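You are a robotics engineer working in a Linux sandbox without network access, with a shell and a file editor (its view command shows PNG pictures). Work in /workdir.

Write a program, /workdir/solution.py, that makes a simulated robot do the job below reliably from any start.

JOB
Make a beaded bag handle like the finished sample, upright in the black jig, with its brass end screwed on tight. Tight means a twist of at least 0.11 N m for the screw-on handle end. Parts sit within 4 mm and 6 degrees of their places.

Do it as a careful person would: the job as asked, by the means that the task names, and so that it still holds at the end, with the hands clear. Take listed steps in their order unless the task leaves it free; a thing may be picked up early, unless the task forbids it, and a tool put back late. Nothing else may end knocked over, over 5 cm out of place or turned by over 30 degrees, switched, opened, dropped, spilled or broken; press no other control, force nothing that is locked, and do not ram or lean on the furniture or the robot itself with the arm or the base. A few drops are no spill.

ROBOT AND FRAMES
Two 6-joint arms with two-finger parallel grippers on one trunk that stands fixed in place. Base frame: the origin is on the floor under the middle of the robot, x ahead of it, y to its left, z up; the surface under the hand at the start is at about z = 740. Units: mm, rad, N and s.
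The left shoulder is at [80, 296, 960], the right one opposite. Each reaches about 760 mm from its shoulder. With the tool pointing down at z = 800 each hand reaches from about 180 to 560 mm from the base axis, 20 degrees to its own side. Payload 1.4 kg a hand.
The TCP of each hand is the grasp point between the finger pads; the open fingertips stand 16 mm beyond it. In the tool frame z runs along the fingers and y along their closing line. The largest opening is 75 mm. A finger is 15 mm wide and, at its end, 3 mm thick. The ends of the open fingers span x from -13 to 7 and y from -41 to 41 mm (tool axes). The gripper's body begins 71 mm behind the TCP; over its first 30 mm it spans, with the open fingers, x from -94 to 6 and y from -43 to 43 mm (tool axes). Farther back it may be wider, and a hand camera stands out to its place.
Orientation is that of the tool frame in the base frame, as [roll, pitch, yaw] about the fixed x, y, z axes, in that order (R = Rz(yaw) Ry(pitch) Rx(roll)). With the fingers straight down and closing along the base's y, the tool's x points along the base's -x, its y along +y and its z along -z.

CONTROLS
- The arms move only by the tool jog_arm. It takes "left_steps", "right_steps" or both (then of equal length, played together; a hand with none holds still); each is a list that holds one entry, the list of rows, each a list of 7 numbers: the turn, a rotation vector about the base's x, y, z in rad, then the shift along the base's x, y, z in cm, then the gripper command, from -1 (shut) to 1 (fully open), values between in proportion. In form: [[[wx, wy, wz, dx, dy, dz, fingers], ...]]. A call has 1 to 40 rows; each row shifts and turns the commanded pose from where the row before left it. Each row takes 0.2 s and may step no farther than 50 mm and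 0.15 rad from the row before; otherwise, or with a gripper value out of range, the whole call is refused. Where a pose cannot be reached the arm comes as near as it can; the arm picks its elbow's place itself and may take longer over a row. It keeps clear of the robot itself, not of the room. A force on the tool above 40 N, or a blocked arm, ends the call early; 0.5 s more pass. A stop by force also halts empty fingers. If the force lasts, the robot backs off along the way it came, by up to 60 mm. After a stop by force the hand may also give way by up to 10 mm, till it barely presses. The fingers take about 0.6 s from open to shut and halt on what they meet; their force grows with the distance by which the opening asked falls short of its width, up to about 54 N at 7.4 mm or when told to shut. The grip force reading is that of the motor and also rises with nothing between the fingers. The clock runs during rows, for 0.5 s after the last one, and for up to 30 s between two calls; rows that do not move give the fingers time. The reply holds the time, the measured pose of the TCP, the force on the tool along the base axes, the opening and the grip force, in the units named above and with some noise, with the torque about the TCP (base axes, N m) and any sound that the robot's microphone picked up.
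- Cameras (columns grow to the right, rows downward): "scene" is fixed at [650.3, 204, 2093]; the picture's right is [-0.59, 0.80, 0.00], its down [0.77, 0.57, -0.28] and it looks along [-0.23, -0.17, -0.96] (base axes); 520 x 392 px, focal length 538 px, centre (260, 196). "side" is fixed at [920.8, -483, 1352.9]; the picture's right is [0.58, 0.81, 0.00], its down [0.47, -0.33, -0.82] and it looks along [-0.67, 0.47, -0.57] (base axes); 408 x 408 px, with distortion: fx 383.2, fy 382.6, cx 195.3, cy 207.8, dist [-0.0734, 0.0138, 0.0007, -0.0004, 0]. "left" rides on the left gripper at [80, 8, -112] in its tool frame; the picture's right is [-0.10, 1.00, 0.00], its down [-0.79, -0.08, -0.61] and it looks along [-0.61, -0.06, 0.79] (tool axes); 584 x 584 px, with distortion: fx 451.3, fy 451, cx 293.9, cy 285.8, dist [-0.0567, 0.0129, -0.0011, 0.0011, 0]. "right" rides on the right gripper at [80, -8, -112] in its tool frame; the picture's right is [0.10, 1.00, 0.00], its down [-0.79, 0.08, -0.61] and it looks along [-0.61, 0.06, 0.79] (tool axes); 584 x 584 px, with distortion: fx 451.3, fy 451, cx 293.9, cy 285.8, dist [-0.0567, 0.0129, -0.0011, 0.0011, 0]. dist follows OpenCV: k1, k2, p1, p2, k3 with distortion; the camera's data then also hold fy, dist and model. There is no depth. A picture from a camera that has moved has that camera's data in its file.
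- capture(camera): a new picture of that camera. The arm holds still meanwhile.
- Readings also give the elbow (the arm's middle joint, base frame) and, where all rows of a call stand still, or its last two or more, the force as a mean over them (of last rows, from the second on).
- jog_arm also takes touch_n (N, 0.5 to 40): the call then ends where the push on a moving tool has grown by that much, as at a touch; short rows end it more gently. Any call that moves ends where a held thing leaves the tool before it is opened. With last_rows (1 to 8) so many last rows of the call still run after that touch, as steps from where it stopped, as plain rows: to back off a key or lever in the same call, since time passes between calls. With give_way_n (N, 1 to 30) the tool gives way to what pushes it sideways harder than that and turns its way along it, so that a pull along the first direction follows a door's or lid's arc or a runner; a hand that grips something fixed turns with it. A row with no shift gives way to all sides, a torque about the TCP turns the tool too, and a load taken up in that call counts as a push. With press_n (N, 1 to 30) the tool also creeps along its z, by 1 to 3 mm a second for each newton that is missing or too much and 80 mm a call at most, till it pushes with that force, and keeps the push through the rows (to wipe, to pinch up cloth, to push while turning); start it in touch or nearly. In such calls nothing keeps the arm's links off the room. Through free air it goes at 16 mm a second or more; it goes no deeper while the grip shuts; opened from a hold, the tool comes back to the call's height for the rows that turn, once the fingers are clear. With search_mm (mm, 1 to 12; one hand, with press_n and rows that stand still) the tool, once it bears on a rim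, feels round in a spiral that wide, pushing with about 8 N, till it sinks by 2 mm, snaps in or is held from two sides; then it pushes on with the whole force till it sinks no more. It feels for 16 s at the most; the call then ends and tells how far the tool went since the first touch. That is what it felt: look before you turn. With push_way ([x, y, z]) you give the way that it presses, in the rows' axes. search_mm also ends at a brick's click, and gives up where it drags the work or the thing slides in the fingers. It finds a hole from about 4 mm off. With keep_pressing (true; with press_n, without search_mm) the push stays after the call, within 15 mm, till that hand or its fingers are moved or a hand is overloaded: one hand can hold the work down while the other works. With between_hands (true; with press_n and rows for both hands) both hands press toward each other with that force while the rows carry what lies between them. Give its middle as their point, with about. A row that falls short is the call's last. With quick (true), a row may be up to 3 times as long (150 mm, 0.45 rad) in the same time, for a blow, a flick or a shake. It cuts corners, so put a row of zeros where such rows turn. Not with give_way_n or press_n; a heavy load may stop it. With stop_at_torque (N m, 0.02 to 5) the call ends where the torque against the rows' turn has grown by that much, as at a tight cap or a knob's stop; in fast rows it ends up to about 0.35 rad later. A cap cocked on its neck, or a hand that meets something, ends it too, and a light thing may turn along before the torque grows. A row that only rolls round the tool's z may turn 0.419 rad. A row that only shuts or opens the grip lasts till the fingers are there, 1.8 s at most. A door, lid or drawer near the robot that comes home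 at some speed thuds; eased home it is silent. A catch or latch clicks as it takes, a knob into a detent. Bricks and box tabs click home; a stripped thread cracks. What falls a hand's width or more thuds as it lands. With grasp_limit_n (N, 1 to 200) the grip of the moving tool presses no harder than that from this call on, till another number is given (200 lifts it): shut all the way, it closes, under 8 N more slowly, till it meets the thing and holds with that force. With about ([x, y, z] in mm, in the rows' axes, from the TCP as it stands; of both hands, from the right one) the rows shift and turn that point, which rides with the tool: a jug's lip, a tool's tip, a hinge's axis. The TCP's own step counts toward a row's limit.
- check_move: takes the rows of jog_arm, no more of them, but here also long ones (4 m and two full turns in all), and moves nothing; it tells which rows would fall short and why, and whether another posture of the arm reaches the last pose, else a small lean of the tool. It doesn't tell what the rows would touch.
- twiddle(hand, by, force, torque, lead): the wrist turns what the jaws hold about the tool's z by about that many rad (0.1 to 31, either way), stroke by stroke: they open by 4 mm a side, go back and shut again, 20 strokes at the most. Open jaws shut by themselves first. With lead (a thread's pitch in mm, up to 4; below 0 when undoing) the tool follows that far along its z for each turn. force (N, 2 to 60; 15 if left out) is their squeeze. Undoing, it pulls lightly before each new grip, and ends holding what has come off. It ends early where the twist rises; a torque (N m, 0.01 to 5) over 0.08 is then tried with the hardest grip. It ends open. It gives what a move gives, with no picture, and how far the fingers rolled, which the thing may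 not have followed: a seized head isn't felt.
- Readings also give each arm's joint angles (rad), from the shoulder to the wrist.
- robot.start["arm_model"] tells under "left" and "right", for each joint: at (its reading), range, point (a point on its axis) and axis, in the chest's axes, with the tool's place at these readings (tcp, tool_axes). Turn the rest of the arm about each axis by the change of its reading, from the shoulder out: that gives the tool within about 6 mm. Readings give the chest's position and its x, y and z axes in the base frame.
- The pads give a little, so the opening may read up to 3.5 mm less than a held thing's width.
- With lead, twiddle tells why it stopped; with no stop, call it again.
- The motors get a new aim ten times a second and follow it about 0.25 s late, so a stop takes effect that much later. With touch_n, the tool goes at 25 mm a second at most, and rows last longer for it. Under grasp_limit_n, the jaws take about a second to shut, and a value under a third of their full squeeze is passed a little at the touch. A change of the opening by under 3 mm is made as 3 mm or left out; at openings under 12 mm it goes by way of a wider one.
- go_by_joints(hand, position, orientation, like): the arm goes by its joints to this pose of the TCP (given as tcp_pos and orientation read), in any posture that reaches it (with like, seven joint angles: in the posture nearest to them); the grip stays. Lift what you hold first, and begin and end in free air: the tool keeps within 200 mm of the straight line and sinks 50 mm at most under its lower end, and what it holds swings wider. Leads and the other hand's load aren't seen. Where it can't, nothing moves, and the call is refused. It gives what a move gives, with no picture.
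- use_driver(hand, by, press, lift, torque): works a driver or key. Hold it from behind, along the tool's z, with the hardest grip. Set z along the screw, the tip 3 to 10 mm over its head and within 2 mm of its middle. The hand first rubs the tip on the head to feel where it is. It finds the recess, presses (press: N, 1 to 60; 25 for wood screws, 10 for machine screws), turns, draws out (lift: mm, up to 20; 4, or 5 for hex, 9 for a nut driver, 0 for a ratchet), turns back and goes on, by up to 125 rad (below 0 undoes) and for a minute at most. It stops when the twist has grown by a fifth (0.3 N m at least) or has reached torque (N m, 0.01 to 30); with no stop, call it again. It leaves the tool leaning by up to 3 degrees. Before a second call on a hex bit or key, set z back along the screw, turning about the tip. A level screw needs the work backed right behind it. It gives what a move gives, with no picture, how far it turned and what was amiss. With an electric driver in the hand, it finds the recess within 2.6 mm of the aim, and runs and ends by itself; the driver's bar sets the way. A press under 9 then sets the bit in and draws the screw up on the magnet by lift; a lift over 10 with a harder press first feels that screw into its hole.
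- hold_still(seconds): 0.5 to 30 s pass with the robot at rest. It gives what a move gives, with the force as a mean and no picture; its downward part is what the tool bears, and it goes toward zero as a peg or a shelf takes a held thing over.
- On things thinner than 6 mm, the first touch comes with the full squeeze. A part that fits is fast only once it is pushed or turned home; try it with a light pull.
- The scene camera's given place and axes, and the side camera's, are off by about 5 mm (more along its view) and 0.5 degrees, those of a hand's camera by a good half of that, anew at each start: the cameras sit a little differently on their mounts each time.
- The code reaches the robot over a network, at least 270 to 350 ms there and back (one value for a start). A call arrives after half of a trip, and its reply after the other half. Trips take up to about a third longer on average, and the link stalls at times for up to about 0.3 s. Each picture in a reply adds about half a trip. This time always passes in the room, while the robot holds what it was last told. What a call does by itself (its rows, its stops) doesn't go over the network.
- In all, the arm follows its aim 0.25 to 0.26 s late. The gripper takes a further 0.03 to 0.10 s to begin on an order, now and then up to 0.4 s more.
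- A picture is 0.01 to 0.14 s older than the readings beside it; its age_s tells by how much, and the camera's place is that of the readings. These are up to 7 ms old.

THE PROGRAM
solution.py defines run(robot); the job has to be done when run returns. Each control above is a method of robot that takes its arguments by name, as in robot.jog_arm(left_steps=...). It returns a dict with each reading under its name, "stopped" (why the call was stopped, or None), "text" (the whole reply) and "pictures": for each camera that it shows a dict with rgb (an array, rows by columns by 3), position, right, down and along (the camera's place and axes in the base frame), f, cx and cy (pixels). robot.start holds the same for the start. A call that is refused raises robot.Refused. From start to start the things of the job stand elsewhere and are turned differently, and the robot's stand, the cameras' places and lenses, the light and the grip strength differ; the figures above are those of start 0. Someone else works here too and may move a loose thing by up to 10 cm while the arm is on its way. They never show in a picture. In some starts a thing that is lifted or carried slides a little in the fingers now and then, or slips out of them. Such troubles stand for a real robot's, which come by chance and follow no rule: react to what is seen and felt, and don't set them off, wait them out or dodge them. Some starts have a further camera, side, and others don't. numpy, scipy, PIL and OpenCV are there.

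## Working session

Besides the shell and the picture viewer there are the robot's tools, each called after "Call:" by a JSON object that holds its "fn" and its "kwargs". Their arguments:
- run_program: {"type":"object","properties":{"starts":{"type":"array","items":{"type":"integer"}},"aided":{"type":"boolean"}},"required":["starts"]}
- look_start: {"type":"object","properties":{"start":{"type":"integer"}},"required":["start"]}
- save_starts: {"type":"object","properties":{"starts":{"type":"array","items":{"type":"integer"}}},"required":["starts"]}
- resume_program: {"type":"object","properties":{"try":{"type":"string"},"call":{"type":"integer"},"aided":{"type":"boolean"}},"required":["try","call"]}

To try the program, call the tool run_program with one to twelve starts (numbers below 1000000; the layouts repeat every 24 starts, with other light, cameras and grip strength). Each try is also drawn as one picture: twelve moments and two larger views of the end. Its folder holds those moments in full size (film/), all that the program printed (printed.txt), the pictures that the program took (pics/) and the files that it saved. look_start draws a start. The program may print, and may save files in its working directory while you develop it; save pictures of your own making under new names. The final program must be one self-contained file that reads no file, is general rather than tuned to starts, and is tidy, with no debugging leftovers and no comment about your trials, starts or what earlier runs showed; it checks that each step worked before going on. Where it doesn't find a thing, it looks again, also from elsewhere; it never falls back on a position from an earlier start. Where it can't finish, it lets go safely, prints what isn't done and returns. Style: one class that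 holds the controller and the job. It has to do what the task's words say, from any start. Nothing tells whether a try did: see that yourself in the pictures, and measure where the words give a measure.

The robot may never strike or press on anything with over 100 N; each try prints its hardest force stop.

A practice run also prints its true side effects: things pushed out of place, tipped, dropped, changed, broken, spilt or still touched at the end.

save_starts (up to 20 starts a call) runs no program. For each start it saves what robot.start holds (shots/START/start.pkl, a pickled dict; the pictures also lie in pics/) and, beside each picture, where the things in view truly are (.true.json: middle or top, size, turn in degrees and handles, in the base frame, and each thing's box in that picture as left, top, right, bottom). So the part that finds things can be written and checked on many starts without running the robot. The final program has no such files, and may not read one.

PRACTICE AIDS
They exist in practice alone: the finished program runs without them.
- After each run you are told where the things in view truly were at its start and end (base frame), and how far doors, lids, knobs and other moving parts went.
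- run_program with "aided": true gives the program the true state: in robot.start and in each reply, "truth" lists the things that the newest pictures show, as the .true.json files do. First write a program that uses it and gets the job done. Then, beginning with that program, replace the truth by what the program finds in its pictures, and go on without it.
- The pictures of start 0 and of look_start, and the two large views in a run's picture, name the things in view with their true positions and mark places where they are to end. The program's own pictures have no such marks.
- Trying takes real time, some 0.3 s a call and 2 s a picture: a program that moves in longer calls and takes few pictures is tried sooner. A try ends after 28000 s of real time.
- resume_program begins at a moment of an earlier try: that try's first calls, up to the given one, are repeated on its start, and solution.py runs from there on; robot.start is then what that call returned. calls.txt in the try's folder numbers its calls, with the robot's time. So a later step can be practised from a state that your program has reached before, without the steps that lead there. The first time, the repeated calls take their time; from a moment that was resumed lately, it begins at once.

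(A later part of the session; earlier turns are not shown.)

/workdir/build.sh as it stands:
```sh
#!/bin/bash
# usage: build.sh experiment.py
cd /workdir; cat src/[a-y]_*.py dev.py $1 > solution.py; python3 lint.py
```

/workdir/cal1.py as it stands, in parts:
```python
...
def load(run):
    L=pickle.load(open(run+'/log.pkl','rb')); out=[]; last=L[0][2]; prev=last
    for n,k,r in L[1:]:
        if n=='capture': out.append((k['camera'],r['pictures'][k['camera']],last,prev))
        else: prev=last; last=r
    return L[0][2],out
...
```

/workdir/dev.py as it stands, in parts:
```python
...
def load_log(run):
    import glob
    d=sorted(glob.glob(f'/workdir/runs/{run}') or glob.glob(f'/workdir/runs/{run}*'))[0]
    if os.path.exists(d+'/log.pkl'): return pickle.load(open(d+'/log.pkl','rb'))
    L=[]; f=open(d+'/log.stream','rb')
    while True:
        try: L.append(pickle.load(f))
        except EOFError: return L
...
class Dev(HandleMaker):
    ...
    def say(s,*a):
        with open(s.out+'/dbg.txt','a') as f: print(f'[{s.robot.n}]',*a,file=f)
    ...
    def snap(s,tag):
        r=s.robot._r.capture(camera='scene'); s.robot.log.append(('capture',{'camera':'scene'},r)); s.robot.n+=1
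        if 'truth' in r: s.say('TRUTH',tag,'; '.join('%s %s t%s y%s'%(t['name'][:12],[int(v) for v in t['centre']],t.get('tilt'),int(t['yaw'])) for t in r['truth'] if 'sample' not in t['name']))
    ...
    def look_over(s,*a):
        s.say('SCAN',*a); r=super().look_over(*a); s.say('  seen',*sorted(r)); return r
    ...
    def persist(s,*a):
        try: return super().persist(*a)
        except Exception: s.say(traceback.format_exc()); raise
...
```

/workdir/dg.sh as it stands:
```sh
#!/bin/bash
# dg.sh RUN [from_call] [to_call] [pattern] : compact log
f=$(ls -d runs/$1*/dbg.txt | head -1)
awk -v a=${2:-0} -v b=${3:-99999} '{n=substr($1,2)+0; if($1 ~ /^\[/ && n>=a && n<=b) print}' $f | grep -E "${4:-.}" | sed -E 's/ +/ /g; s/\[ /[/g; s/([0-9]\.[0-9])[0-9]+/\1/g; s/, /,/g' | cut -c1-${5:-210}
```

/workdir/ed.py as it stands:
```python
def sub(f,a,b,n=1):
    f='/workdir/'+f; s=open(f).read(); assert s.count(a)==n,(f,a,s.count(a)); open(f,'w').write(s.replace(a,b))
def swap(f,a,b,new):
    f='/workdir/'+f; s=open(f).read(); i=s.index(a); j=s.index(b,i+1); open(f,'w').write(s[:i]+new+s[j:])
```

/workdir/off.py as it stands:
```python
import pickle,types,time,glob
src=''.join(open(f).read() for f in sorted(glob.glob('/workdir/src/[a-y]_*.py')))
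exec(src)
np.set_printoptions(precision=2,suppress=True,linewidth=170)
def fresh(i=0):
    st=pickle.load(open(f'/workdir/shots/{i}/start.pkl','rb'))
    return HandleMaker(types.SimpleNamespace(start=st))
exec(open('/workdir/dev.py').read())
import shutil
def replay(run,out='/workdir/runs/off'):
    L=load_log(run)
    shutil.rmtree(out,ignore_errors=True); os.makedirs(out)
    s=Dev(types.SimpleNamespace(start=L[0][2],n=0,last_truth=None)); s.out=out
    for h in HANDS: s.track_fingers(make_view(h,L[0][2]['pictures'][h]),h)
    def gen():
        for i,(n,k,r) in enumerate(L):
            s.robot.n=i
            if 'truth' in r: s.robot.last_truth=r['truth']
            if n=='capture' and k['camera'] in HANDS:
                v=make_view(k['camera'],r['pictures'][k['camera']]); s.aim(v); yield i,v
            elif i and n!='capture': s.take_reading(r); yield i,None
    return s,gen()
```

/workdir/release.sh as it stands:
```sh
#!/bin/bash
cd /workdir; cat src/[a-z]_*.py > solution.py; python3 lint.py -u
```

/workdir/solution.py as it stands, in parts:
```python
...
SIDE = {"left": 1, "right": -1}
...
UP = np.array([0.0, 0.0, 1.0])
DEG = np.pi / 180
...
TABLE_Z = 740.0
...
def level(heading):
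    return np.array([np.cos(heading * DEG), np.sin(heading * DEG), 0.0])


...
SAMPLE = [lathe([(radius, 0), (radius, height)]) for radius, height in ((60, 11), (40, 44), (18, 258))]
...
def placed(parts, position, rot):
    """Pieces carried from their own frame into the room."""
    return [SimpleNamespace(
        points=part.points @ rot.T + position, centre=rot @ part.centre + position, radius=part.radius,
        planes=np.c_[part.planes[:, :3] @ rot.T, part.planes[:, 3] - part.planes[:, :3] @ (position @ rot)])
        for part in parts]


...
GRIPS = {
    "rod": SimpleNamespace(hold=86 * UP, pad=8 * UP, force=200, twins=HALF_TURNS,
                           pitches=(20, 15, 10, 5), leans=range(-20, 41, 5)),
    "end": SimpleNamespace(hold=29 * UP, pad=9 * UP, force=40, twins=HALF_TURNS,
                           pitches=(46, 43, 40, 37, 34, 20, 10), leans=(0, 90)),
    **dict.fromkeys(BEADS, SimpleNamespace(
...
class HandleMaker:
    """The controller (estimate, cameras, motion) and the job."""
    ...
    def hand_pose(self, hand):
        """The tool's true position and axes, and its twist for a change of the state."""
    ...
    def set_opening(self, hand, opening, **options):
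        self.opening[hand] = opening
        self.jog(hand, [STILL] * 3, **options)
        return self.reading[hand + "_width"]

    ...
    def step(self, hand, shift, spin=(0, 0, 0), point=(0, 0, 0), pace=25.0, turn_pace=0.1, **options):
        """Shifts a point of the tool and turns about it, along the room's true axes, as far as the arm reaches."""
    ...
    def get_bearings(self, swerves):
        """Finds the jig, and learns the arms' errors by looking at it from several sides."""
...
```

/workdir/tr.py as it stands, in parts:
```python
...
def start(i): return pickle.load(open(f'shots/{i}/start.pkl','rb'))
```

Call:
{"fn": "run_program", "kwargs": {"starts": [23,5,7,8,19,13], "aided": true}}

```text
start 23: the program ran to its end; ended at 529 s after 248 calls; force stops 0; side effects: none; picture: runs/046_start23/film.png
truly, at the start (base frame, mm): handle rod middle [597.0, -324.0, 766.0], turned 144.0 degrees; small round bead middle [484.0, 246.0, 759.0], turned -124.0 degrees; drum bead middle [495.0, 371.0, 757.0], turned -124.0 degrees; round bead middle [503.0, 167.0, 760.0], turned -124.0 degrees; barrel bead middle [403.0, 234.0, 760.0], turned -124.0 degrees; large round bead middle [564.0, 259.0, 763.0], turned -124.0 degrees; barrel bead middle [545.0, 338.0, 760.0], turned -124.0 degrees; round bead middle [464.0, 325.0, 760.0], turned -124.0 degrees; drum bead middle [453.0, 200.0, 757.0], turned -124.0 degrees; small round bead middle [595.0, 305.0, 759.0], turned -124.0 degrees; screw-on handle end middle [733.0, -99.0, 759.0], turned -70.0 degrees; disc bead middle [434.0, 279.0, 755.0], turned -124.0 degrees; rod rest middle [600.0, -318.0, 755.0], turned -126.0 degrees; bicone bead middle [514.0, 292.0, 760.0], turned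 -124.0 degrees
truly, at the end (base frame, mm): handle rod middle [550.0, 0.0, 859.0], turned 90.0 degrees; small round bead middle [484.0, 246.0, 759.0], turned -124.0 degrees; drum bead middle [495.0, 371.0, 757.0], turned -124.0 degrees; round bead middle [503.0, 167.0, 760.0], turned -124.0 degrees; barrel bead middle [403.0, 234.0, 760.0], turned -124.0 degrees; large round bead middle [564.0, 259.0, 763.0], turned -124.0 degrees; barrel bead middle [545.0, 338.0, 760.0], turned -124.0 degrees; round bead middle [464.0, 325.0, 760.0], turned -124.0 degrees; drum bead middle [453.0, 200.0, 757.0], turned -124.0 degrees; small round bead middle [595.0, 305.0, 759.0], turned -124.0 degrees; screw-on handle end middle [748.0, -54.0, 747.0], turned -78.0 degrees; disc bead middle [434.0, 279.0, 755.0], turned -124.0 degrees; bicone bead middle [514.0, 292.0, 760.0], turned -124.0 degrees; bead board middle [499.0, 269.0, 748.0], turned -124.0 degrees; rod rest middle [600.0, -318.0, 755.0], turned -126.0 degrees
rod None ok 74
end drop_carry FAILED 138

start 5: the program ran to its end; ended at 275 s after 128 calls; force stops 0; side effects: none; picture: runs/046_start5/film.png
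truly, at the start (base frame, mm): handle rod middle [472.0, -183.0, 766.0], turned -165.0 degrees; small round bead middle [470.0, 173.0, 759.0], turned -73.0 degrees; drum bead middle [381.0, 261.0, 757.0], turned -73.0 degrees; round bead middle [543.0, 137.0, 760.0], turned -73.0 degrees; barrel bead middle [428.0, 103.0, 760.0], turned -73.0 degrees; large round bead middle [512.0, 243.0, 763.0], turned -73.0 degrees; barrel bead middle [439.0, 278.0, 760.0], turned -73.0 degrees; round bead middle [397.0, 208.0, 760.0], turned -73.0 degrees; drum bead middle [486.0, 120.0, 757.0], turned -73.0 degrees; small round bead middle [496.0, 295.0, 759.0], turned -73.0 degrees; screw-on handle end middle [692.0, -172.0, 759.0], turned -85.0 degrees; bicone bead middle [454.0, 226.0, 760.0], turned -73.0 degrees; disc bead middle [413.0, 156.0, 755.0], turned -73.0 degrees; bead board middle [462.0, 199.0, 748.0], turned -73.0 degrees; rod rest middle [470.0, -176.0, 755.0], turned -75.0 degrees
truly, at the end (base frame, mm): handle rod middle [550.0, 0.0, 859.0], turned 90.0 degrees; small round bead middle [470.0, 173.0, 759.0], turned -73.0 degrees; drum bead middle [381.0, 261.0, 757.0], turned -73.0 degrees; round bead middle [543.0, 137.0, 760.0], turned -73.0 degrees; barrel bead middle [428.0, 103.0, 760.0], turned -73.0 degrees; large round bead middle [512.0, 243.0, 763.0], turned -73.0 degrees; barrel bead middle [439.0, 278.0, 760.0], turned -73.0 degrees; round bead middle [397.0, 208.0, 760.0], turned -73.0 degrees; drum bead middle [486.0, 120.0, 757.0], turned -73.0 degrees; small round bead middle [496.0, 295.0, 759.0], turned -73.0 degrees; screw-on handle end middle [680.0, -52.0, 747.0], turned -25.0 degrees; rod rest middle [470.0, -176.0, 755.0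], turned -75.0 degrees; sample handle middle [810.0, -130.0, 874.0], turned -90.0 degrees; bicone bead middle [454.0, 226.0, 760.0], turned -73.0 degrees; disc bead middle [413.0, 156.0, 755.0], turned -73.0 degrees; bead board middle [462.0, 199.0, 748.0], turned -73.0 degrees
rod None ok 47
AttributeError: 'types.SimpleNamespace' object has no attribute 'cost'

start 7: the program ran to its end; ended at 403 s after 201 calls; force stops 0; side effects: none; picture: runs/046_start7/film.png
truly, at the start (base frame, mm): handle rod middle [519.0, -248.0, 766.0], turned 168.0 degrees; small round bead middle [434.0, 189.0, 759.0], turned -87.0 degrees; drum bead middle [368.0, 296.0, 757.0], turned -87.0 degrees; round bead middle [496.0, 137.0, 760.0], turned -87.0 degrees; barrel bead middle [377.0, 131.0, 760.0], turned -87.0 degrees; large round bead middle [491.0, 247.0, 763.0], turned -87.0 degrees; barrel bead middle [428.0, 299.0, 760.0], turned -87.0 degrees; round bead middle [371.0, 241.0, 760.0], turned -87.0 degrees; drum bead middle [436.0, 134.0, 757.0], turned -87.0 degrees; small round bead middle [488.0, 302.0, 759.0], turned -87.0 degrees; screw-on handle end middle [685.0, -175.0, 759.0], turned -77.0 degrees; disc bead middle [374.0, 186.0, 755.0], turned -87.0 degrees; bicone bead middle [431.0, 244.0, 760.0], turned -87.0 degrees; bead board middle [432.0, 217.0, 748.0], turned -87.0 degrees; rod rest middle [521.0, -241.0, 755.0], turned -102.0 degrees
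truly, at the end (base frame, mm): handle rod middle [550.0, -1.0, 859.0], turned 88.0 degrees; small round bead middle [434.0, 189.0, 759.0], turned -87.0 degrees; drum bead middle [368.0, 296.0, 757.0], turned -87.0 degrees; round bead middle [496.0, 137.0, 760.0], turned -87.0 degrees; barrel bead middle [377.0, 131.0, 760.0], turned -87.0 degrees; large round bead middle [491.0, 247.0, 763.0], turned -87.0 degrees; barrel bead middle [428.0, 299.0, 760.0], turned -87.0 degrees; round bead middle [371.0, 241.0, 760.0], turned -87.0 degrees; drum bead middle [436.0, 134.0, 757.0], turned -87.0 degrees; small round bead middle [488.0, 302.0, 759.0], turned -87.0 degrees; screw-on handle end middle [550.0, -1.0, 979.0], turned 76.0 degrees; bicone bead middle [431.0, 244.0, 760.0], turned -87.0 degrees; disc bead middle [374.0, 186.0, 755.0], turned -87.0 degrees; bead board middle [432.0, 217.0, 748.0], turned -87.0 degrees; rod rest middle [521.0, -242.0, 755.0], turned -102.0 degrees
rod None ok 47
end drop_lift ok 122

start 8: the program ran to its end; ended at 1919 s after 772 calls; force stops 0; side effects: none; picture: runs/046_start8/film.png
truly, at the start (base frame, mm): handle rod middle [430.0, -295.0, 766.0], turned -164.0 degrees; small round bead middle [535.0, 198.0, 759.0], turned -90.0 degrees; drum bead middle [475.0, 308.0, 757.0], turned -90.0 degrees; round bead middle [596.0, 143.0, 760.0], turned -90.0 degrees; barrel bead middle [476.0, 143.0, 760.0], turned -90.0 degrees; large round bead middle [595.0, 253.0, 763.0], turned -90.0 degrees; barrel bead middle [535.0, 308.0, 760.0], turned -90.0 degrees; round bead middle [475.0, 253.0, 760.0], turned -90.0 degrees; drum bead middle [536.0, 143.0, 757.0], turned -90.0 degrees; small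 round bead middle [595.0, 308.0, 759.0], turned -90.0 degrees; screw-on handle end middle [695.0, -169.0, 759.0], turned -113.0 degrees; rod rest middle [427.0, -288.0, 755.0], turned -74.0 degrees; disc bead middle [475.0, 198.0, 755.0], turned -90.0 degrees; bicone bead middle [535.0, 253.0, 760.0], turned -90.0 degrees; bead board middle [535.0, 225.0, 748.0], turned -90.0 degrees
truly, at the end (base frame, mm): handle rod middle [550.0, 0.0, 859.0], turned 90.0 degrees; small round bead middle [535.0, 198.0, 759.0], turned -90.0 degrees; drum bead middle [475.0, 308.0, 757.0], turned -90.0 degrees; round bead middle [596.0, 143.0, 760.0], turned -90.0 degrees; barrel bead middle [476.0, 143.0, 760.0], turned -90.0 degrees; large round bead middle [595.0, 253.0, 763.0], turned -90.0 degrees; barrel bead middle [535.0, 308.0, 760.0], turned -90.0 degrees; round bead middle [475.0, 253.0, 760.0], turned -90.0 degrees; drum bead middle [536.0, 143.0, 757.0], turned -90.0 degrees; small round bead middle [595.0, 308.0, 759.0], turned -90.0 degrees; screw-on handle end middle [822.0, 63.0, 747.0], turned 75.0 degrees; rod rest middle [425.0, -289.0, 755.0], turned -73.0 degrees; disc bead middle [475.0, 198.0, 755.0], turned -90.0 degrees; bicone bead middle [535.0, 253.0, 760.0], turned -90.0 degrees; bead board middle [535.0, 225.0, 748.0], turned -90.0 degrees
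rod None ok 41
end drop_carry FAILED 695

start 19: the program ran to its end; ended at 409 s after 185 calls; force stops 0; side effects: none; picture: runs/046_start19/film.png
truly, at the start (base frame, mm): handle rod middle [413.0, -289.0, 766.0], turned -140.0 degrees; small round bead middle [421.0, 213.0, 759.0], turned -115.0 degrees; drum bead middle [415.0, 338.0, 757.0], turned -115.0 degrees; round bead middle [452.0, 137.0, 760.0], turned -115.0 degrees; barrel bead middle [344.0, 189.0, 760.0], turned -115.0 degrees; large round bead middle [499.0, 237.0, 763.0], turned -115.0 degrees; barrel bead middle [469.0, 312.0, 760.0], turned -115.0 degrees; round bead middle [391.0, 288.0, 760.0], turned -115.0 degrees; drum bead middle [398.0, 163.0, 757.0], turned -115.0 degrees; small round bead middle [523.0, 286.0, 759.0], turned -115.0 degrees; screw-on handle end middle [662.0, -126.0, 759.0], turned -122.0 degrees; rod rest middle [408.0, -284.0, 755.0], turned -50.0 degrees; disc bead middle [367.0, 239.0, 755.0], turned -115.0 degrees; bicone bead middle [445.0, 263.0, 760.0], turned -115.0 degrees; bead board middle [433.0, 238.0, 748.0], turned -115.0 degrees
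truly, at the end (base frame, mm): handle rod middle [550.0, 0.0, 859.0], turned 88.0 degrees; small round bead middle [421.0, 213.0, 759.0], turned -115.0 degrees; drum bead middle [415.0, 338.0, 757.0], turned -115.0 degrees; round bead middle [452.0, 137.0, 760.0], turned -115.0 degrees; barrel bead middle [344.0, 189.0, 760.0], turned -115.0 degrees; large round bead middle [499.0, 237.0, 763.0], turned -115.0 degrees; barrel bead middle [469.0, 312.0, 760.0], turned -115.0 degrees; round bead middle [391.0, 288.0, 760.0], turned -115.0 degrees; drum bead middle [398.0, 163.0, 757.0], turned -115.0 degrees; small round bead middle [523.0, 286.0, 759.0], turned -115.0 degrees; screw-on handle end middle [550.0, 0.0, 979.0], turned -12.0 degrees; disc bead middle [367.0, 239.0, 755.0], turned -115.0 degrees; rod rest middle [409.0, -283.0, 755.0], turned -50.0 degrees; bicone bead middle [445.0, 263.0, 760.0], turned -115.0 degrees; bead board middle [433.0, 238.0, 748.0], turned -115.0 degrees
rod None ok 43
end drop_lift ok 110

start 13: the program ran to its end; ended at 406 s after 204 calls; force stops 0; side effects: none; picture: runs/046_start13/film.png
truly, at the start (base frame, mm): handle rod middle [479.0, -195.0, 766.0], turned -163.0 degrees; small round bead middle [484.0, 220.0, 759.0], turned -81.0 degrees; drum bead middle [407.0, 319.0, 757.0], turned -81.0 degrees; round bead middle [552.0, 176.0, 760.0], turned -81.0 degrees; barrel bead middle [434.0, 156.0, 760.0], turned -81.0 degrees; large round bead middle [534.0, 284.0, 763.0], turned -81.0 degrees; barrel bead middle [466.0, 328.0, 760.0], turned -81.0 degrees; round bead middle [416.0, 264.0, 760.0], turned -81.0 degrees; drum bead middle [493.0, 166.0, 757.0], turned -81.0 degrees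; small round bead middle [525.0, 338.0, 759.0], turned -81.0 degrees; screw-on handle end middle [647.0, -94.0, 759.0], turned -65.0 degrees; rod rest middle [476.0, -188.0, 755.0], turned -73.0 degrees; bicone bead middle [475.0, 274.0, 760.0], turned -81.0 degrees; disc bead middle [425.0, 210.0, 755.0], turned -81.0 degrees; bead board middle [480.0, 247.0, 748.0], turned -81.0 degrees
truly, at the end (base frame, mm): handle rod middle [550.0, -1.0, 859.0], turned 88.0 degrees; small round bead middle [484.0, 220.0, 759.0], turned -81.0 degrees; drum bead middle [407.0, 319.0, 757.0], turned -81.0 degrees; round bead middle [552.0, 176.0, 760.0], turned -81.0 degrees; barrel bead middle [434.0, 156.0, 760.0], turned -81.0 degrees; large round bead middle [534.0, 284.0, 763.0], turned -81.0 degrees; barrel bead middle [466.0, 328.0, 760.0], turned -81.0 degrees; round bead middle [416.0, 264.0, 760.0], turned -81.0 degrees; drum bead middle [493.0, 166.0, 757.0], turned -81.0 degrees; small round bead middle [525.0, 338.0, 759.0], turned -81.0 degrees; screw-on handle end middle [550.0, -1.0, 979.0], turned -12.0 degrees; disc bead middle [425.0, 210.0, 755.0], turned -81.0 degrees; bicone bead middle [475.0, 274.0, 760.0], turned -81.0 degrees; bead board middle [480.0, 247.0, 748.0], turned -81.0 degrees; rod rest middle [475.0, -188.0, 755.0], turned -73.0 degrees
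rod None ok 50
end drop_lift ok 122
```

```bash
cd /workdir; sed -n 41,45p dev.py | cut -c1-260; for s in 7 19 13 23 5; do echo "== $s"; grep -aE "INJECT|SETBACK|Setback|setback|RESULT|GRIP|grip " runs/046_start$s/dbg.txt | cut -c1-170 | tail -14; done
```

```text
    def fetch(s,kind):
        s.say('FETCH',kind); return super().fetch(kind)
    def choose_grip(s,name):
        t0=time.time(); g=super().choose_grip(name); s.say('GRIP',name,g.hand,'pitch',g.pitch,'lean',g.lean,'cost %.0f'%g.cost,'suits',g.suits,'t %.1f'%(time.time()-t0)); return g
    def gauge(s,name,target,slide):
== 7
[30] GRIP rod right pitch 20 lean -10 cost 15 suits True t 0.1
[73] RESULT rod None ok 47
[88] GRIP end right pitch 46 lean 0 cost -14 suits True t 0.0
[101] INJECT drop end [ 685.09 -185.22  791.87]
[104] SETBACK the end has slipped out of the fingers
[105] TRUTH setback handle rod [550, 0, 859] t0 y90; small round  [434, 189, 759] t0 y-87; drum bead [368, 296, 757] t0 y-87; round bead [496, 137, 760] t0 y-87; barrel b
[111] SETBACK the brass end is not on the rod
[112] TRUTH setback handle rod [550, 0, 859] t0 y90; small round  [434, 189, 759] t0 y-87; drum bead [368, 296, 757] t0 y-87; round bead [496, 137, 760] t0 y-87; barrel b
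[131] GRIP end right pitch 46 lean 0 cost -14 suits True t 3.1
[196] RESULT end drop_lift ok 122
== 19
[32] GRIP rod right pitch 20 lean 5 cost 52 suits True t 1.0
[69] RESULT rod None ok 43
[75] GRIP end right pitch 46 lean 90 cost 2 suits True t 0.1
[87] INJECT drop end [ 661.78 -130.1   825.83]
[90] SETBACK the end has slipped out of the fingers
[91] TRUTH setback handle rod [550, 0, 859] t0 y90; small round  [421, 213, 759] t0 y-115; drum bead [415, 338, 757] t0 y-115; round bead [452, 137, 760] t0 y-115; barrel
[100] SETBACK the brass end is not on the rod
[101] TRUTH setback handle rod [550, 0, 859] t0 y90; small round  [421, 213, 759] t0 y-115; drum bead [415, 338, 757] t0 y-115; round bead [452, 137, 760] t0 y-115; barre
[128] GRIP end right pitch 46 lean 90 cost 2 suits True t 1.1
[180] RESULT end drop_lift ok 110
== 13
[30] GRIP rod right pitch 20 lean -10 cost 29 suits True t 0.1
[76] RESULT rod None ok 50
[83] GRIP end right pitch 46 lean 0 cost -4 suits True t 0.0
[94] INJECT drop end [ 630.4  -104.13  790.3 ]
[97] SETBACK the end has slipped out of the fingers
[98] TRUTH setback handle rod [550, 0, 859] t0 y90; small round  [484, 220, 759] t0 y-81; drum bead [407, 319, 757] t0 y-81; round bead [552, 176, 760] t0 y-81; barrel be
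[106] SETBACK the brass end is not on the rod
[107] TRUTH setback handle rod [550, 0, 859] t0 y90; small round  [484, 220, 759] t0 y-81; drum bead [407, 319, 757] t0 y-81; round bead [552, 176, 760] t0 y-81; barrel b
[110] SETBACK the left arm was stopped on its way: row 10 (row 10: the arm would meet the other arm; short by 16.0 mm and 0.035 rad)
[111] TRUTH setback handle rod [550, 0, 859] t0 y90; small round  [484, 220, 759] t0 y-81; drum bead [407, 319, 757] t0 y-81; round bead [552, 176, 760] t0 y-81; barrel b
[116] SETBACK the left arm was stopped on its way: row 4 (row 4: the arm would meet the other arm; short by 22.0 mm and 0.035 rad)
[117] TRUTH setback handle rod [550, 0, 859] t0 y90; small round  [484, 220, 759] t0 y-81; drum bead [407, 319, 757] t0 y-81; round bead [552, 176, 760] t0 y-81; barrel b
[140] GRIP end right pitch 34 lean 90 cost 8 suits True t 0.4
[199] RESULT end drop_lift ok 122
== 23
[180] TRUTH setback handle rod [550, 0, 859] t0 y90; small round  [484, 246, 759] t0 y-124; drum bead [495, 371, 757] t0 y-124; round bead [503, 167, 760] t0 y-124; barre
[191] SETBACK found no free grip on the end
[192] TRUTH setback handle rod [550, 0, 859] t0 y90; small round  [484, 246, 759] t0 y-124; drum bead [495, 371, 757] t0 y-124; round bead [503, 167, 760] t0 y-124; barre
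[203] SETBACK found no free grip on the end
[204] TRUTH setback handle rod [550, 0, 859] t0 y90; small round  [484, 246, 759] t0 y-124; drum bead [495, 371, 757] t0 y-124; round bead [503, 167, 760] t0 y-124; barre
[215] SETBACK found no free grip on the end
[216] TRUTH setback handle rod [550, 0, 859] t0 y90; small round  [484, 246, 759] t0 y-124; drum bead [495, 371, 757] t0 y-124; round bead [503, 167, 760] t0 y-124; barre
[227] SETBACK found no free grip on the end
[228] TRUTH setback handle rod [550, 0, 859] t0 y90; small round  [484, 246, 759] t0 y-124; drum bead [495, 371, 757] t0 y-124; round bead [503, 167, 760] t0 y-124; barre
    grip = self.choose_grip(name)
    t0=time.time(); g=super().choose_grip(name); s.say('GRIP',name,g.hand,'pitch',g.pitch,'lean',g.lean,'cost %.0f'%g.cost,'suits',g.suits,'t %.1f'%(time.time()-t0)); ret
    raise Setback(f"found no free grip on the {name}")
<run_path>.Setback: found no free grip on the end
[239] RESULT end drop_carry FAILED 138
== 5
[30] GRIP rod right pitch 20 lean -10 cost 28 suits True t 0.2
[73] RESULT rod None ok 47
[88] GRIP end right pitch 46 lean 0 cost -12 suits True t 0.0
[102] INJECT drop end [632.29 -79.32 941.7 ]
[105] SETBACK the end has slipped out of the fingers
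[106] TRUTH setback handle rod [550, 0, 859] t0 y90; small round  [470, 173, 759] t0 y-73; drum bead [381, 261, 757] t0 y-73; round bead [543, 137, 760] t0 y-73; barrel b
[113] SETBACK the brass end is not on the rod
[114] TRUTH setback handle rod [550, 0, 859] t0 y90; small round  [470, 173, 759] t0 y-73; drum bead [381, 261, 757] t0 y-73; round bead [543, 137, 760] t0 y-73; barrel b
    grip = self.choose_grip(name)
    t0=time.time(); g=super().choose_grip(name); s.say('GRIP',name,g.hand,'pitch',g.pitch,'lean',g.lean,'cost %.0f'%g.cost,'suits',g.suits,'t %.1f'%(time.time()-t0)); ret
    grip = self.choose_grip(name)
    t0=time.time(); g=super().choose_grip(name); s.say('GRIP',name,g.hand,'pitch',g.pitch,'lean',g.lean,'cost %.0f'%g.cost,'suits',g.suits,'t %.1f'%(time.time()-t0)); ret
```

```bash
cd /workdir; python3 - <<'EOF'
from ed import *
sub('dev.py',"'cost %.0f'%g.cost,","'cost %.0f'%g.cost if hasattr(g,'cost') else 'ROUGH',")
EOF
cat > x22.py <<'EOF'
class Faulty(Dev):
    fault=None
    def onto_rod(s,name,mouth,depth):
        if s.fault:
            s.fault=None; hand=s.things[name].hand; g=GRIPS['end']
            d=level(s.rnd.uniform(0,360)); R=s.hand_pose(hand)[1]
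            spin=R[:,2]*s.rnd.choice([-1,1])*s.rnd.uniform(45,70)*DEG
            s.step(hand,np.zeros(3),spin,g.pad); s.step(hand,-25*UP,touch_n=12)
            s.say('INJECT tip',s.hand_pose(hand)[0]); s.set_opening(hand,55.0); s.step(hand,70*UP); s.step(hand,np.zeros(3),-spin,g.pad); s.set_opening(hand,0.0)
        return super().onto_rod(name,mouth,depth)
    def grip_tab(s,hand,highest):
        raise KeyboardInterrupt
def experiment(s):
    s.__class__=Faulty
    s.rnd=np.random.default_rng(int(abs(s.robot.start['left_tcp_pos'][0]*10+s.robot.start['right_tcp_pos'][1]*1000)))
    s.get_bearings(cycle((0,)))
    for side in SIDE.values(): s.look_over(np.array([500, 230 * side, TABLE_Z]), 400)
    s.obstacles['sample']=placed(SAMPLE,np.array([810,-130,TABLE_Z]),np.eye(3))
    s.persist(s.stand_rod); s.fault='tip'; n=s.robot.n
    try: s.persist(s.screw_on_end); r='ok'
    except KeyboardInterrupt: r='ok'
    except Setback as e: r='FAILED'
    print('end',r,s.robot.n-n); s.say('RESULT',r,s.robot.n-n); s.snap('after')
    s.persist(s.clear_away)
EOF
./build.sh x22.py; python3 -c "import ast;ast.parse(open('/workdir/solution.py').read())"
```

```text
lint done
```

Call:
{"fn": "run_program", "kwargs": {"starts": [5,7,13,15,19], "aided": true}}

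```text
start 5: the program ran to its end; ended at 504 s after 224 calls; force stops 0; side effects: none; picture: runs/047_start5/film.png
truly, at the start (base frame, mm): handle rod middle [472.0, -183.0, 766.0], turned -165.0 degrees; small round bead middle [470.0, 173.0, 759.0], turned -73.0 degrees; drum bead middle [381.0, 261.0, 757.0], turned -73.0 degrees; round bead middle [543.0, 137.0, 760.0], turned -73.0 degrees; barrel bead middle [428.0, 103.0, 760.0], turned -73.0 degrees; large round bead middle [512.0, 243.0, 763.0], turned -73.0 degrees; barrel bead middle [439.0, 278.0, 760.0], turned -73.0 degrees; round bead middle [397.0, 208.0, 760.0], turned -73.0 degrees; drum bead middle [486.0, 120.0, 757.0], turned -73.0 degrees; small round bead middle [496.0, 295.0, 759.0], turned -73.0 degrees; screw-on handle end middle [692.0, -172.0, 759.0], turned -85.0 degrees; bicone bead middle [454.0, 226.0, 760.0], turned -73.0 degrees; disc bead middle [413.0, 156.0, 755.0], turned -73.0 degrees; bead board middle [462.0, 199.0, 748.0], turned -73.0 degrees; rod rest middle [470.0, -176.0, 755.0], turned -75.0 degrees
truly, at the end (base frame, mm): handle rod middle [550.0, 0.0, 859.0], turned 90.0 degrees; small round bead middle [470.0, 173.0, 759.0], turned -73.0 degrees; drum bead middle [381.0, 261.0, 757.0], turned -73.0 degrees; round bead middle [543.0, 137.0, 760.0], turned -73.0 degrees; barrel bead middle [428.0, 103.0, 760.0], turned -73.0 degrees; large round bead middle [512.0, 243.0, 763.0], turned -73.0 degrees; barrel bead middle [439.0, 278.0, 760.0], turned -73.0 degrees; round bead middle [397.0, 208.0, 760.0], turned -73.0 degrees; drum bead middle [486.0, 120.0, 757.0], turned -73.0 degrees; small round bead middle [496.0,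 295.0, 759.0], turned -73.0 degrees; screw-on handle end middle [550.0, 0.0, 980.0], turned 120.0 degrees; bicone bead middle [454.0, 226.0, 760.0], turned -73.0 degrees; disc bead middle [413.0, 156.0, 755.0], turned -73.0 degrees; bead board middle [462.0, 199.0, 748.0], turned -73.0 degrees; rod rest middle [471.0, -175.0, 755.0], turned -75.0 degrees
end ok 146

start 7: the program ran to its end; ended at 460 s after 206 calls; force stops 0; side effects: none; picture: runs/047_start7/film.png
truly, at the start (base frame, mm): handle rod middle [519.0, -248.0, 766.0], turned 168.0 degrees; small round bead middle [434.0, 189.0, 759.0], turned -87.0 degrees; drum bead middle [368.0, 296.0, 757.0], turned -87.0 degrees; round bead middle [496.0, 137.0, 760.0], turned -87.0 degrees; barrel bead middle [377.0, 131.0, 760.0], turned -87.0 degrees; large round bead middle [491.0, 247.0, 763.0], turned -87.0 degrees; barrel bead middle [428.0, 299.0, 760.0], turned -87.0 degrees; round bead middle [371.0, 241.0, 760.0], turned -87.0 degrees; drum bead middle [436.0, 134.0, 757.0], turned -87.0 degrees; small round bead middle [488.0, 302.0, 759.0], turned -87.0 degrees; screw-on handle end middle [685.0, -175.0, 759.0], turned -77.0 degrees; disc bead middle [374.0, 186.0, 755.0], turned -87.0 degrees; bicone bead middle [431.0, 244.0, 760.0], turned -87.0 degrees; bead board middle [432.0, 217.0, 748.0], turned -87.0 degrees; rod rest middle [521.0, -241.0, 755.0], turned -102.0 degrees
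truly, at the end (base frame, mm): handle rod middle [550.0, 0.0, 859.0], turned 90.0 degrees; small round bead middle [434.0, 189.0, 759.0], turned -87.0 degrees; drum bead middle [368.0, 296.0, 757.0], turned -87.0 degrees; round bead middle [496.0, 137.0, 760.0], turned -87.0 degrees; barrel bead middle [377.0, 131.0, 760.0], turned -87.0 degrees; large round bead middle [491.0, 247.0, 763.0], turned -87.0 degrees; barrel bead middle [428.0, 299.0, 760.0], turned -87.0 degrees; round bead middle [371.0, 241.0, 760.0], turned -87.0 degrees; drum bead middle [436.0, 134.0, 757.0], turned -87.0 degrees; small round bead middle [488.0, 302.0, 759.0], turned -87.0 degrees; screw-on handle end middle [550.0, 0.0, 979.0], turned 120.0 degrees; bicone bead middle [431.0, 244.0, 760.0], turned -87.0 degrees; disc bead middle [374.0, 186.0, 755.0], turned -87.0 degrees; bead board middle [432.0, 217.0, 748.0], turned -87.0 degrees; rod rest middle [521.0, -241.0, 755.0], turned -102.0 degrees
end ok 125

start 13: the program ran to its end; ended at 622 s after 260 calls; force stops 1, the hardest at 40 N; side effects: none; picture: runs/047_start13/film.png
truly, at the start (base frame, mm): handle rod middle [479.0, -195.0, 766.0], turned -163.0 degrees; small round bead middle [484.0, 220.0, 759.0], turned -81.0 degrees; drum bead middle [407.0, 319.0, 757.0], turned -81.0 degrees; round bead middle [552.0, 176.0, 760.0], turned -81.0 degrees; barrel bead middle [434.0, 156.0, 760.0], turned -81.0 degrees; large round bead middle [534.0, 284.0, 763.0], turned -81.0 degrees; barrel bead middle [466.0, 328.0, 760.0], turned -81.0 degrees; round bead middle [416.0, 264.0, 760.0], turned -81.0 degrees; drum bead middle [493.0, 166.0, 757.0], turned -81.0 degrees; small round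 bead middle [525.0, 338.0, 759.0], turned -81.0 degrees; screw-on handle end middle [647.0, -94.0, 759.0], turned -65.0 degrees; rod rest middle [476.0, -188.0, 755.0], turned -73.0 degrees; bicone bead middle [475.0, 274.0, 760.0], turned -81.0 degrees; disc bead middle [425.0, 210.0, 755.0], turned -81.0 degrees; bead board middle [480.0, 247.0, 748.0], turned -81.0 degrees
truly, at the end (base frame, mm): handle rod middle [550.0, 0.0, 859.0], turned 90.0 degrees; small round bead middle [484.0, 220.0, 759.0], turned -81.0 degrees; drum bead middle [407.0, 319.0, 757.0], turned -81.0 degrees; round bead middle [552.0, 176.0, 760.0], turned -81.0 degrees; barrel bead middle [434.0, 156.0, 760.0], turned -81.0 degrees; large round bead middle [534.0, 284.0, 763.0], turned -81.0 degrees; barrel bead middle [466.0, 328.0, 760.0], turned -81.0 degrees; round bead middle [416.0, 264.0, 760.0], turned -81.0 degrees; drum bead middle [493.0, 166.0, 757.0], turned -81.0 degrees; small round bead middle [525.0, 338.0, 759.0], turned -81.0 degrees; screw-on handle end middle [550.0, 0.0, 979.0], turned 123.0 degrees; disc bead middle [425.0, 210.0, 755.0], turned -81.0 degrees; bicone bead middle [475.0, 274.0, 760.0], turned -81.0 degrees; bead board middle [480.0, 247.0, 748.0], turned -81.0 degrees; rod rest middle [475.0, -188.0, 755.0], turned -72.0 degrees
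end ok 182

start 15: the program ran to its end; ended at 879 s after 349 calls; force stops 0; side effects: none; picture: runs/047_start15/film.png
truly, at the start (base frame, mm): handle rod middle [467.0, -249.0, 766.0], turned 160.0 degrees; small round bead middle [442.0, 208.0, 759.0], turned -112.0 degrees; drum bead middle [427.0, 332.0, 757.0], turned -112.0 degrees; round bead middle [478.0, 134.0, 760.0], turned -112.0 degrees; barrel bead middle [366.0, 179.0, 760.0], turned -112.0 degrees; large round bead middle [518.0, 237.0, 763.0], turned -112.0 degrees; barrel bead middle [483.0, 310.0, 760.0], turned -112.0 degrees; round bead middle [407.0, 281.0, 760.0], turned -112.0 degrees; drum bead middle [422.0, 157.0, 757.0], turned -112.0 degrees; small round bead middle [538.0, 288.0, 759.0], turned -112.0 degrees; screw-on handle end middle [660.0, -171.0, 759.0], turned -80.0 degrees; disc bead middle [386.0, 230.0, 755.0], turned -112.0 degrees; bicone bead middle [462.0, 259.0, 760.0], turned -112.0 degrees; bead board middle [452.0, 233.0, 748.0], turned -112.0 degrees; rod rest middle [469.0, -242.0, 755.0], turned -110.0 degrees
truly, at the end (base frame, mm): handle rod middle [550.0, -1.0, 859.0], turned 90.0 degrees; small round bead middle [442.0, 208.0, 759.0], turned -112.0 degrees; drum bead middle [427.0, 332.0, 757.0], turned -112.0 degrees; round bead middle [478.0, 134.0, 760.0], turned -112.0 degrees; barrel bead middle [366.0, 179.0, 760.0], turned -112.0 degrees; large round bead middle [518.0, 237.0, 763.0], turned -112.0 degrees; barrel bead middle [483.0, 310.0, 760.0], turned -112.0 degrees; round bead middle [407.0, 281.0, 760.0], turned -112.0 degrees; drum bead middle [422.0, 157.0, 757.0], turned -112.0 degrees; small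 round bead middle [538.0, 288.0, 759.0], turned -112.0 degrees; screw-on handle end middle [550.0, -1.0, 979.0], turned 122.0 degrees; disc bead middle [386.0, 230.0, 755.0], turned -112.0 degrees; bicone bead middle [462.0, 259.0, 760.0], turned -112.0 degrees; bead board middle [452.0, 233.0, 748.0], turned -112.0 degrees; rod rest middle [470.0, -243.0, 755.0], turned -110.0 degrees
end ok 268

start 19: the program ran to its end; ended at 448 s after 208 calls; force stops 0; side effects: none; picture: runs/047_start19/film.png
truly, at the start (base frame, mm): handle rod middle [413.0, -289.0, 766.0], turned -140.0 degrees; small round bead middle [421.0, 213.0, 759.0], turned -115.0 degrees; drum bead middle [415.0, 338.0, 757.0], turned -115.0 degrees; round bead middle [452.0, 137.0, 760.0], turned -115.0 degrees; barrel bead middle [344.0, 189.0, 760.0], turned -115.0 degrees; large round bead middle [499.0, 237.0, 763.0], turned -115.0 degrees; barrel bead middle [469.0, 312.0, 760.0], turned -115.0 degrees; round bead middle [391.0, 288.0, 760.0], turned -115.0 degrees; drum bead middle [398.0, 163.0, 757.0], turned -115.0 degrees; small round bead middle [523.0, 286.0, 759.0], turned -115.0 degrees; screw-on handle end middle [662.0, -126.0, 759.0], turned -122.0 degrees; rod rest middle [408.0, -284.0, 755.0], turned -50.0 degrees; disc bead middle [367.0, 239.0, 755.0], turned -115.0 degrees; bicone bead middle [445.0, 263.0, 760.0], turned -115.0 degrees; bead board middle [433.0, 238.0, 748.0], turned -115.0 degrees
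truly, at the end (base frame, mm): handle rod middle [550.0, 0.0, 859.0], turned 90.0 degrees; small round bead middle [421.0, 213.0, 759.0], turned -115.0 degrees; drum bead middle [415.0, 338.0, 757.0], turned -115.0 degrees; round bead middle [452.0, 137.0, 760.0], turned -115.0 degrees; barrel bead middle [344.0, 189.0, 760.0], turned -115.0 degrees; large round bead middle [499.0, 237.0, 763.0], turned -115.0 degrees; barrel bead middle [469.0, 312.0, 760.0], turned -115.0 degrees; round bead middle [391.0, 288.0, 760.0], turned -115.0 degrees; drum bead middle [398.0, 163.0, 757.0], turned -115.0 degrees; small round bead middle [523.0, 286.0, 759.0], turned -115.0 degrees; screw-on handle end middle [550.0, 0.0, 979.0], turned 122.0 degrees; disc bead middle [367.0, 239.0, 755.0], turned -115.0 degrees; rod rest middle [407.0, -284.0, 755.0], turned -50.0 degrees; bicone bead middle [445.0, 263.0, 760.0], turned -115.0 degrees; bead board middle [433.0, 238.0, 748.0], turned -115.0 degrees
end ok 129
```

```bash
cd /workdir; for s in 5 7 19 15 13; do echo "== $s"; grep -aE "^\[[0-9]+\] (INJECT|SETBACK|RESULT|GRIP end)" runs/047_start$s/dbg.txt | cut -c1-150; done; sed -n 86,90p dev.py | cut -c1-300; python3 - <<'EOF'
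exec(open('off.py').read())
L=load_log('047_start13')
for i,(n,k,r) in enumerate(L):
    if n=='jog_arm' and r.get('stopped') and 'force' in str(r['stopped']):
        print(i,r['stopped'],{a:b for a,b in k.items() if 'steps' not in a},[a for a in k if 'steps' in a])
        for j in range(i-4,i+2):
            n,k,r=L[j]
            if n=='jog_arm':
                h=[a for a in k if 'steps' in a][0][:-6]
                print(' ',j,h,len(k[h+'_steps'][0]),'rows',r[h+'_tcp_pos'],r[h+'_force'],r[h+'_width'],r['stopped'])
EOF
```

```text
== 5
[87] GRIP end right pitch 46 lean 0 cost -12 suits True t 0.0
[100] INJECT tip [ 681.24 -176.69  807.72]
[104] SETBACK the end has slipped out of the fingers
[111] SETBACK the brass end is not on the rod
[132] GRIP end right pitch 150 lean 0 cost 92 suits False t 0.5
[149] SETBACK the end had to be laid down anew
[168] GRIP end right pitch 20 lean 0 cost 34 suits True t 0.1
[219] RESULT ok 146
== 7
[90] GRIP end right pitch 46 lean 0 cost -14 suits True t 0.0
[103] INJECT tip [ 681.1  -184.68  809.76]
[107] SETBACK the end has slipped out of the fingers
[114] SETBACK the brass end is not on the rod
[134] GRIP end right pitch 50 lean -6.307119420629194 ROUGH suits False t 0.8
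[152] SETBACK the end had to be laid down anew
[171] GRIP end right pitch 10 lean 0 cost 46 suits True t 0.1
[201] RESULT ok 125
== 19
[79] GRIP end right pitch 46 lean 90 cost 2 suits True t 0.0
[95] INJECT tip [ 659.86 -129.48  814.41]
[99] SETBACK the end has slipped out of the fingers
[108] SETBACK the brass end is not on the rod
[125] GRIP end right pitch 60 lean 18.223599413815233 ROUGH suits False t 0.7
[142] SETBACK the end had to be laid down anew
[161] GRIP end right pitch 10 lean 0 cost 46 suits True t 0.1
[203] RESULT ok 129
== 15
[81] GRIP end right pitch 46 lean 0 cost -13 suits True t 0.0
[94] INJECT tip [ 649.42 -172.31  808.02]
[98] SETBACK the end has slipped out of the fingers
[107] SETBACK the brass end is not on the rod
[111] SETBACK the left arm was stopped on its way: row 10 (row 10: the arm would meet the other arm; short by 11.0 mm and 0.07 rad)
[128] GRIP end right pitch 60 lean 14.96972356813376 ROUGH suits False t 1.1
[145] SETBACK the end had to be laid down anew
[164] GRIP end right pitch 20 lean 0 cost 21 suits True t 0.0
[175] SETBACK the end has slipped out of the fingers
[185] SETBACK the brass end is not on the rod
[217] GRIP end right pitch 20 lean 0 cost 25 suits True t 0.1
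[230] SETBACK the right arm was stopped on its way: stopped in row 7 (right hand): the held thing left the tool; the commanded pose is now the measure
[237] SETBACK the brass end is not on the rod
[269] GRIP end right pitch 150 lean 0 cost 90 suits False t 0.3
[286] SETBACK the end had to be laid down anew
[305] GRIP end right pitch 20 lean 0 cost 31 suits True t 0.1
[344] RESULT ok 268
== 13
[80] GRIP end right pitch 46 lean 0 cost -4 suits True t 0.0
[95] INJECT tip [ 629.88 -103.39  808.28]
[99] SETBACK the end has slipped out of the fingers
[108] SETBACK the brass end is not on the rod
[112] SETBACK the left arm was stopped on its way: row 10 (row 10: the arm would meet the other arm; short by 16.0 mm and 0.035 rad)
[125] SETBACK the right arm was stopped on its way: stopped in row 11 (right hand): the force on the tool passed its limit at 40 N (the readings are f
[156] GRIP end right pitch 50 lean 15.70906984021697 ROUGH suits False t 1.3
[168] SETBACK the fingers did not get hold of the end
[186] GRIP end right pitch 60 lean 35.01829086745884 ROUGH suits False t 0.8
[203] SETBACK the end had to be laid down anew
[222] GRIP end right pitch 20 lean 0 cost 33 suits True t 0.1
[255] RESULT ok 182
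    def jog(s,hand,steps,**o):
        r=super().jog(hand,steps,**o); p,R,_=s.hand_pose(hand); d=s.reading
        s.say(f'jog {hand} n={len(steps)}',np.sum([a for a,b in steps],0),'->',p,'pitch %.1f head %.1f'%(np.arctan2(-R[2,2],-R[2,0])/DEG,heading_of(R[:,1])-90),'F',d[hand+'_force'],'T',d[hand+'_torque'],'w',d[hand+'_width'],d[hand+'_gripper_force'],o or '',r or '',*[f'{k}={v}' for k,v in d.items() i
        return r
    def checkpoint(s,name):
125 stopped in row 11 (right hand): the force on the tool passed its limit at 40 N (the readings are from after the stop); the commanded pose is now the measured one {} ['right_steps']
  121 right 12 rows [566.0, -92.1, 855.4] [-1.0, -0.2, -1.3] 74.8 None
  123 left 14 rows [340.6, 302.7, 1003.2] [0.1, -0.8, -0.8] 75.0 None
  124 left 2 rows [337.3, 305.0, 1003.4] [-1.2, 0.0, -1.7] 75.0 None
  125 right 12 rows [579.4, -186.2, 850.0] [4.7, 0.8, -1.2] 74.8 stopped in row 11 (right hand): the force on the tool passed its limit at 40 N (the readings are from after the stop); the commanded pose is now the measured one
```

```bash
cd /workdir; ./dg.sh 047_start13 119 127 "jog|SETBACK" 230; python3 - <<'EOF'
exec(open('off.py').read())
L=load_log('047_start13')
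for j in (121,125):
    n,k,r=L[j]; print(j,r['right_joint angles'],r['right_elbow'],r['right_orientation'],r['time_s'])
print(L[124][2]['time_s'],L[124][2]['right_joint angles'])
for row in L[125][1]['right_steps'][0]: print(np.round(row,3))
print(L[125][2]['text'][:900])
print(L[0][2]['arm_model']['right']['range'])
EOF
```

```text
[119] jog right n=26 [169.7 -209.0 -180.8] -> [570.3 -194.9 861.5 ] pitch 73.8 head 40.8 F [-7.6,-0.9,-1.5] T [-0.0,-0.0,-0.0] w 74.8 0.1 
[121] jog right n=12 [-14.9 96.0 -6.4] -> [553.9 -106.6 849.0] pitch 75.5 head -9.2 F [-1.0,-0.2,-1.3] T [0.0,0.0,-0.0] w 74.8 0.0 
[123] jog left n=14 [-30.7 212.5 189.0] -> [331.3 298.0 1000.3] pitch 69.9 head -0.8 F [0.1,-0.8,-0.8] T [0.0,-0.0,0.0] w 75.0 0.2 
[124] jog left n=2 [-2.6 1.8 -1.9] -> [328.0 300.1 1000.5] pitch 70.0 head 0.3 F [-1.2,0.0,-1.7] T [0.0,-0.0,0.0] w 75.0 0.1 
[125] jog right n=12 [32.6 -101.3 28.3] -> [565.4 -195.7 845.8] pitch 78.2 head 36.8 F [4.7,0.8,-1.2] T [-0.0,0.0,0.0] w 74.8 0.1 stopped in row 11 (right hand): the force on the tool passed its limit at 40 N (the readings are fro
[125] SETBACK the right arm was stopped on its way: stopped in row 11 (right hand): the force on the tool passed its limit at 40 N (the readings are from after the stop); the commanded pose is now the measured one
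[127] jog left n=3 [0. 0. 0.] -> [328.0 300.1 1000.5] pitch 70.0 head 0.2 F [-0.6,-0.4,-0.1] T [-0.0,0.0,0.0] w 75.0 0.0 
121 [0.387, 1.187, 0.0, 0.469, 1.194, 1.696, 0.532] [305.1, -200.0, 1059.0] [3.096, 0.312, 2.972] 254.3
125 [0.194, 1.182, 0.0, 0.497, 1.227, 1.393, -0.426] [318.9, -249.1, 1060.0] [3.079, 0.288, -2.512] 269.1
265.9 [0.389, 1.19, 0.0, 0.475, 1.196, 1.696, 0.532]
[ 0.01 -0.01  0.03  0.28 -0.36  0.78  1.  ]
[-0.    0.    0.06  0.15 -0.75  0.15  1.  ]
[-0.    0.    0.1   0.26 -1.16  0.23  1.  ]
[-0.   -0.    0.1   0.29 -1.17  0.23  1.  ]
[-0.   -0.01  0.1   0.32 -1.16  0.23  1.  ]
[-0.   -0.01  0.1   0.35 -1.16  0.24  1.  ]
[-0.   -0.01  0.1   0.38 -1.15  0.24  1.  ]
[-0.   -0.02  0.1   0.41 -1.13  0.24  1.  ]
[-0.   -0.02  0.1   0.43 -1.12  0.25  1.  ]
[-0.   -0.01  0.06  0.29 -0.71  0.17  1.  ]
[-0.   -0.01  0.02  0.12 -0.27  0.07  1.  ]
[0. 0. 0. 0. 0. 0. 1.]
time_s: 269.1
left_tcp_pos: [337.4, 304.7, 1003.4]
left_orientation: [3.123, 0.398, -3.133]
left_force: [0.0, -0.1, 1.4]
left_torque: [0.01, 0.01, -0.01]
left_width: 75.0
left_gripper_force: 0.1
left_joint angles: [-0.005, -0.176, 0.0, 1.901, 1.019, 1.592, 0.003]
left_elbow: [33.9, 300.0, 1220.1]
right_tcp_pos: [579.4, -186.2, 850.0]
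right_orientation: [3.079, 0.288, -2.512]
right_force: [4.7, 0.8, -1.2]
right_torque: [-0.03, 0.03, 0.01]
right_width: 74.8
right_gripper_force: 0.1
right_joint angles: [0.194, 1.182, 0.0, 0.497, 1.227, 1.393, -0.426]
right_elbow: [318.9, -249.1, 1060.0]
right joints allow a turn about the tool's z of: [2.443, -1.571]
chest position: [0.0, -0.1, 960.1]
chest axes: [[1.0, 0.0, 0.0], [0.0, 1.0, 0.0], [0.0, 0.0, 1.0]]
stops so far: 1, the hardest at 40 N
stopped in row 11 (right hand): the force on the tool passed its limit at 40 N (the readings are from after 
[[-2.58309, 3.01942], [-1.53589, 2.05949], [0.0, 0.0], [0.03491, 3.05433], [-1.53589, 1.53589], [0.03491, 3.10669], [-2.05949, 2.05949]]
```

```bash
cd /workdir; cp -r src src_bak_ctx9; ./release.sh; cp solution.py release_ctx9a.py; awk 'length>120{print FILENAME": "FNR": "length}' solution.py; wc -l solution.py; grep -nE "open\(|pickle|truth|/workdir|import " solution.py; python3 - <<'EOF'
import importlib.util,pickle,types
spec=importlib.util.spec_from_file_location('s','/workdir/solution.py'); m=importlib.util.module_from_spec(spec); spec.loader.exec_module(m)
st=pickle.load(open('/workdir/shots/0/start.pkl','rb')); m.HandleMaker(types.SimpleNamespace(start=st)); print('loads')
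EOF
cat endpics.py
```

```text
unused __init__
long lines []
lint done
1680 solution.py
8:from itertools import chain, cycle, product
9:from operator import attrgetter
10:from types import SimpleNamespace
12:import cv2
13:import numpy as np
14:from scipy.spatial import ConvexHull
15:from scipy.spatial.transform import Rotation
loads
import sys,glob,os
from PIL import Image, ImageDraw
dirs=sorted(glob.glob(f'/workdir/runs/{sys.argv[1]}_start*'))
tiles=[]
for d in dirs:
    p=sorted(glob.glob(d+'/pics/*.png'),key=lambda p:int(os.path.basename(p).split('_')[0]))[-1]
    im=Image.open(p).convert('RGB').rotate(180).crop((172,60,412,584))
    ImageDraw.Draw(im).text((4,4),d.split('start')[-1],fill=(255,0,0)); tiles.append(im)
cols=min(6,len(tiles)); rows=-(-len(tiles)//cols)
out=Image.new('RGB',(240*cols,524*rows))
for i,t in enumerate(tiles): out.paste(t,(240*(i%cols),524*(i//cols)))
out.save('/workdir/v/ends.png')
```

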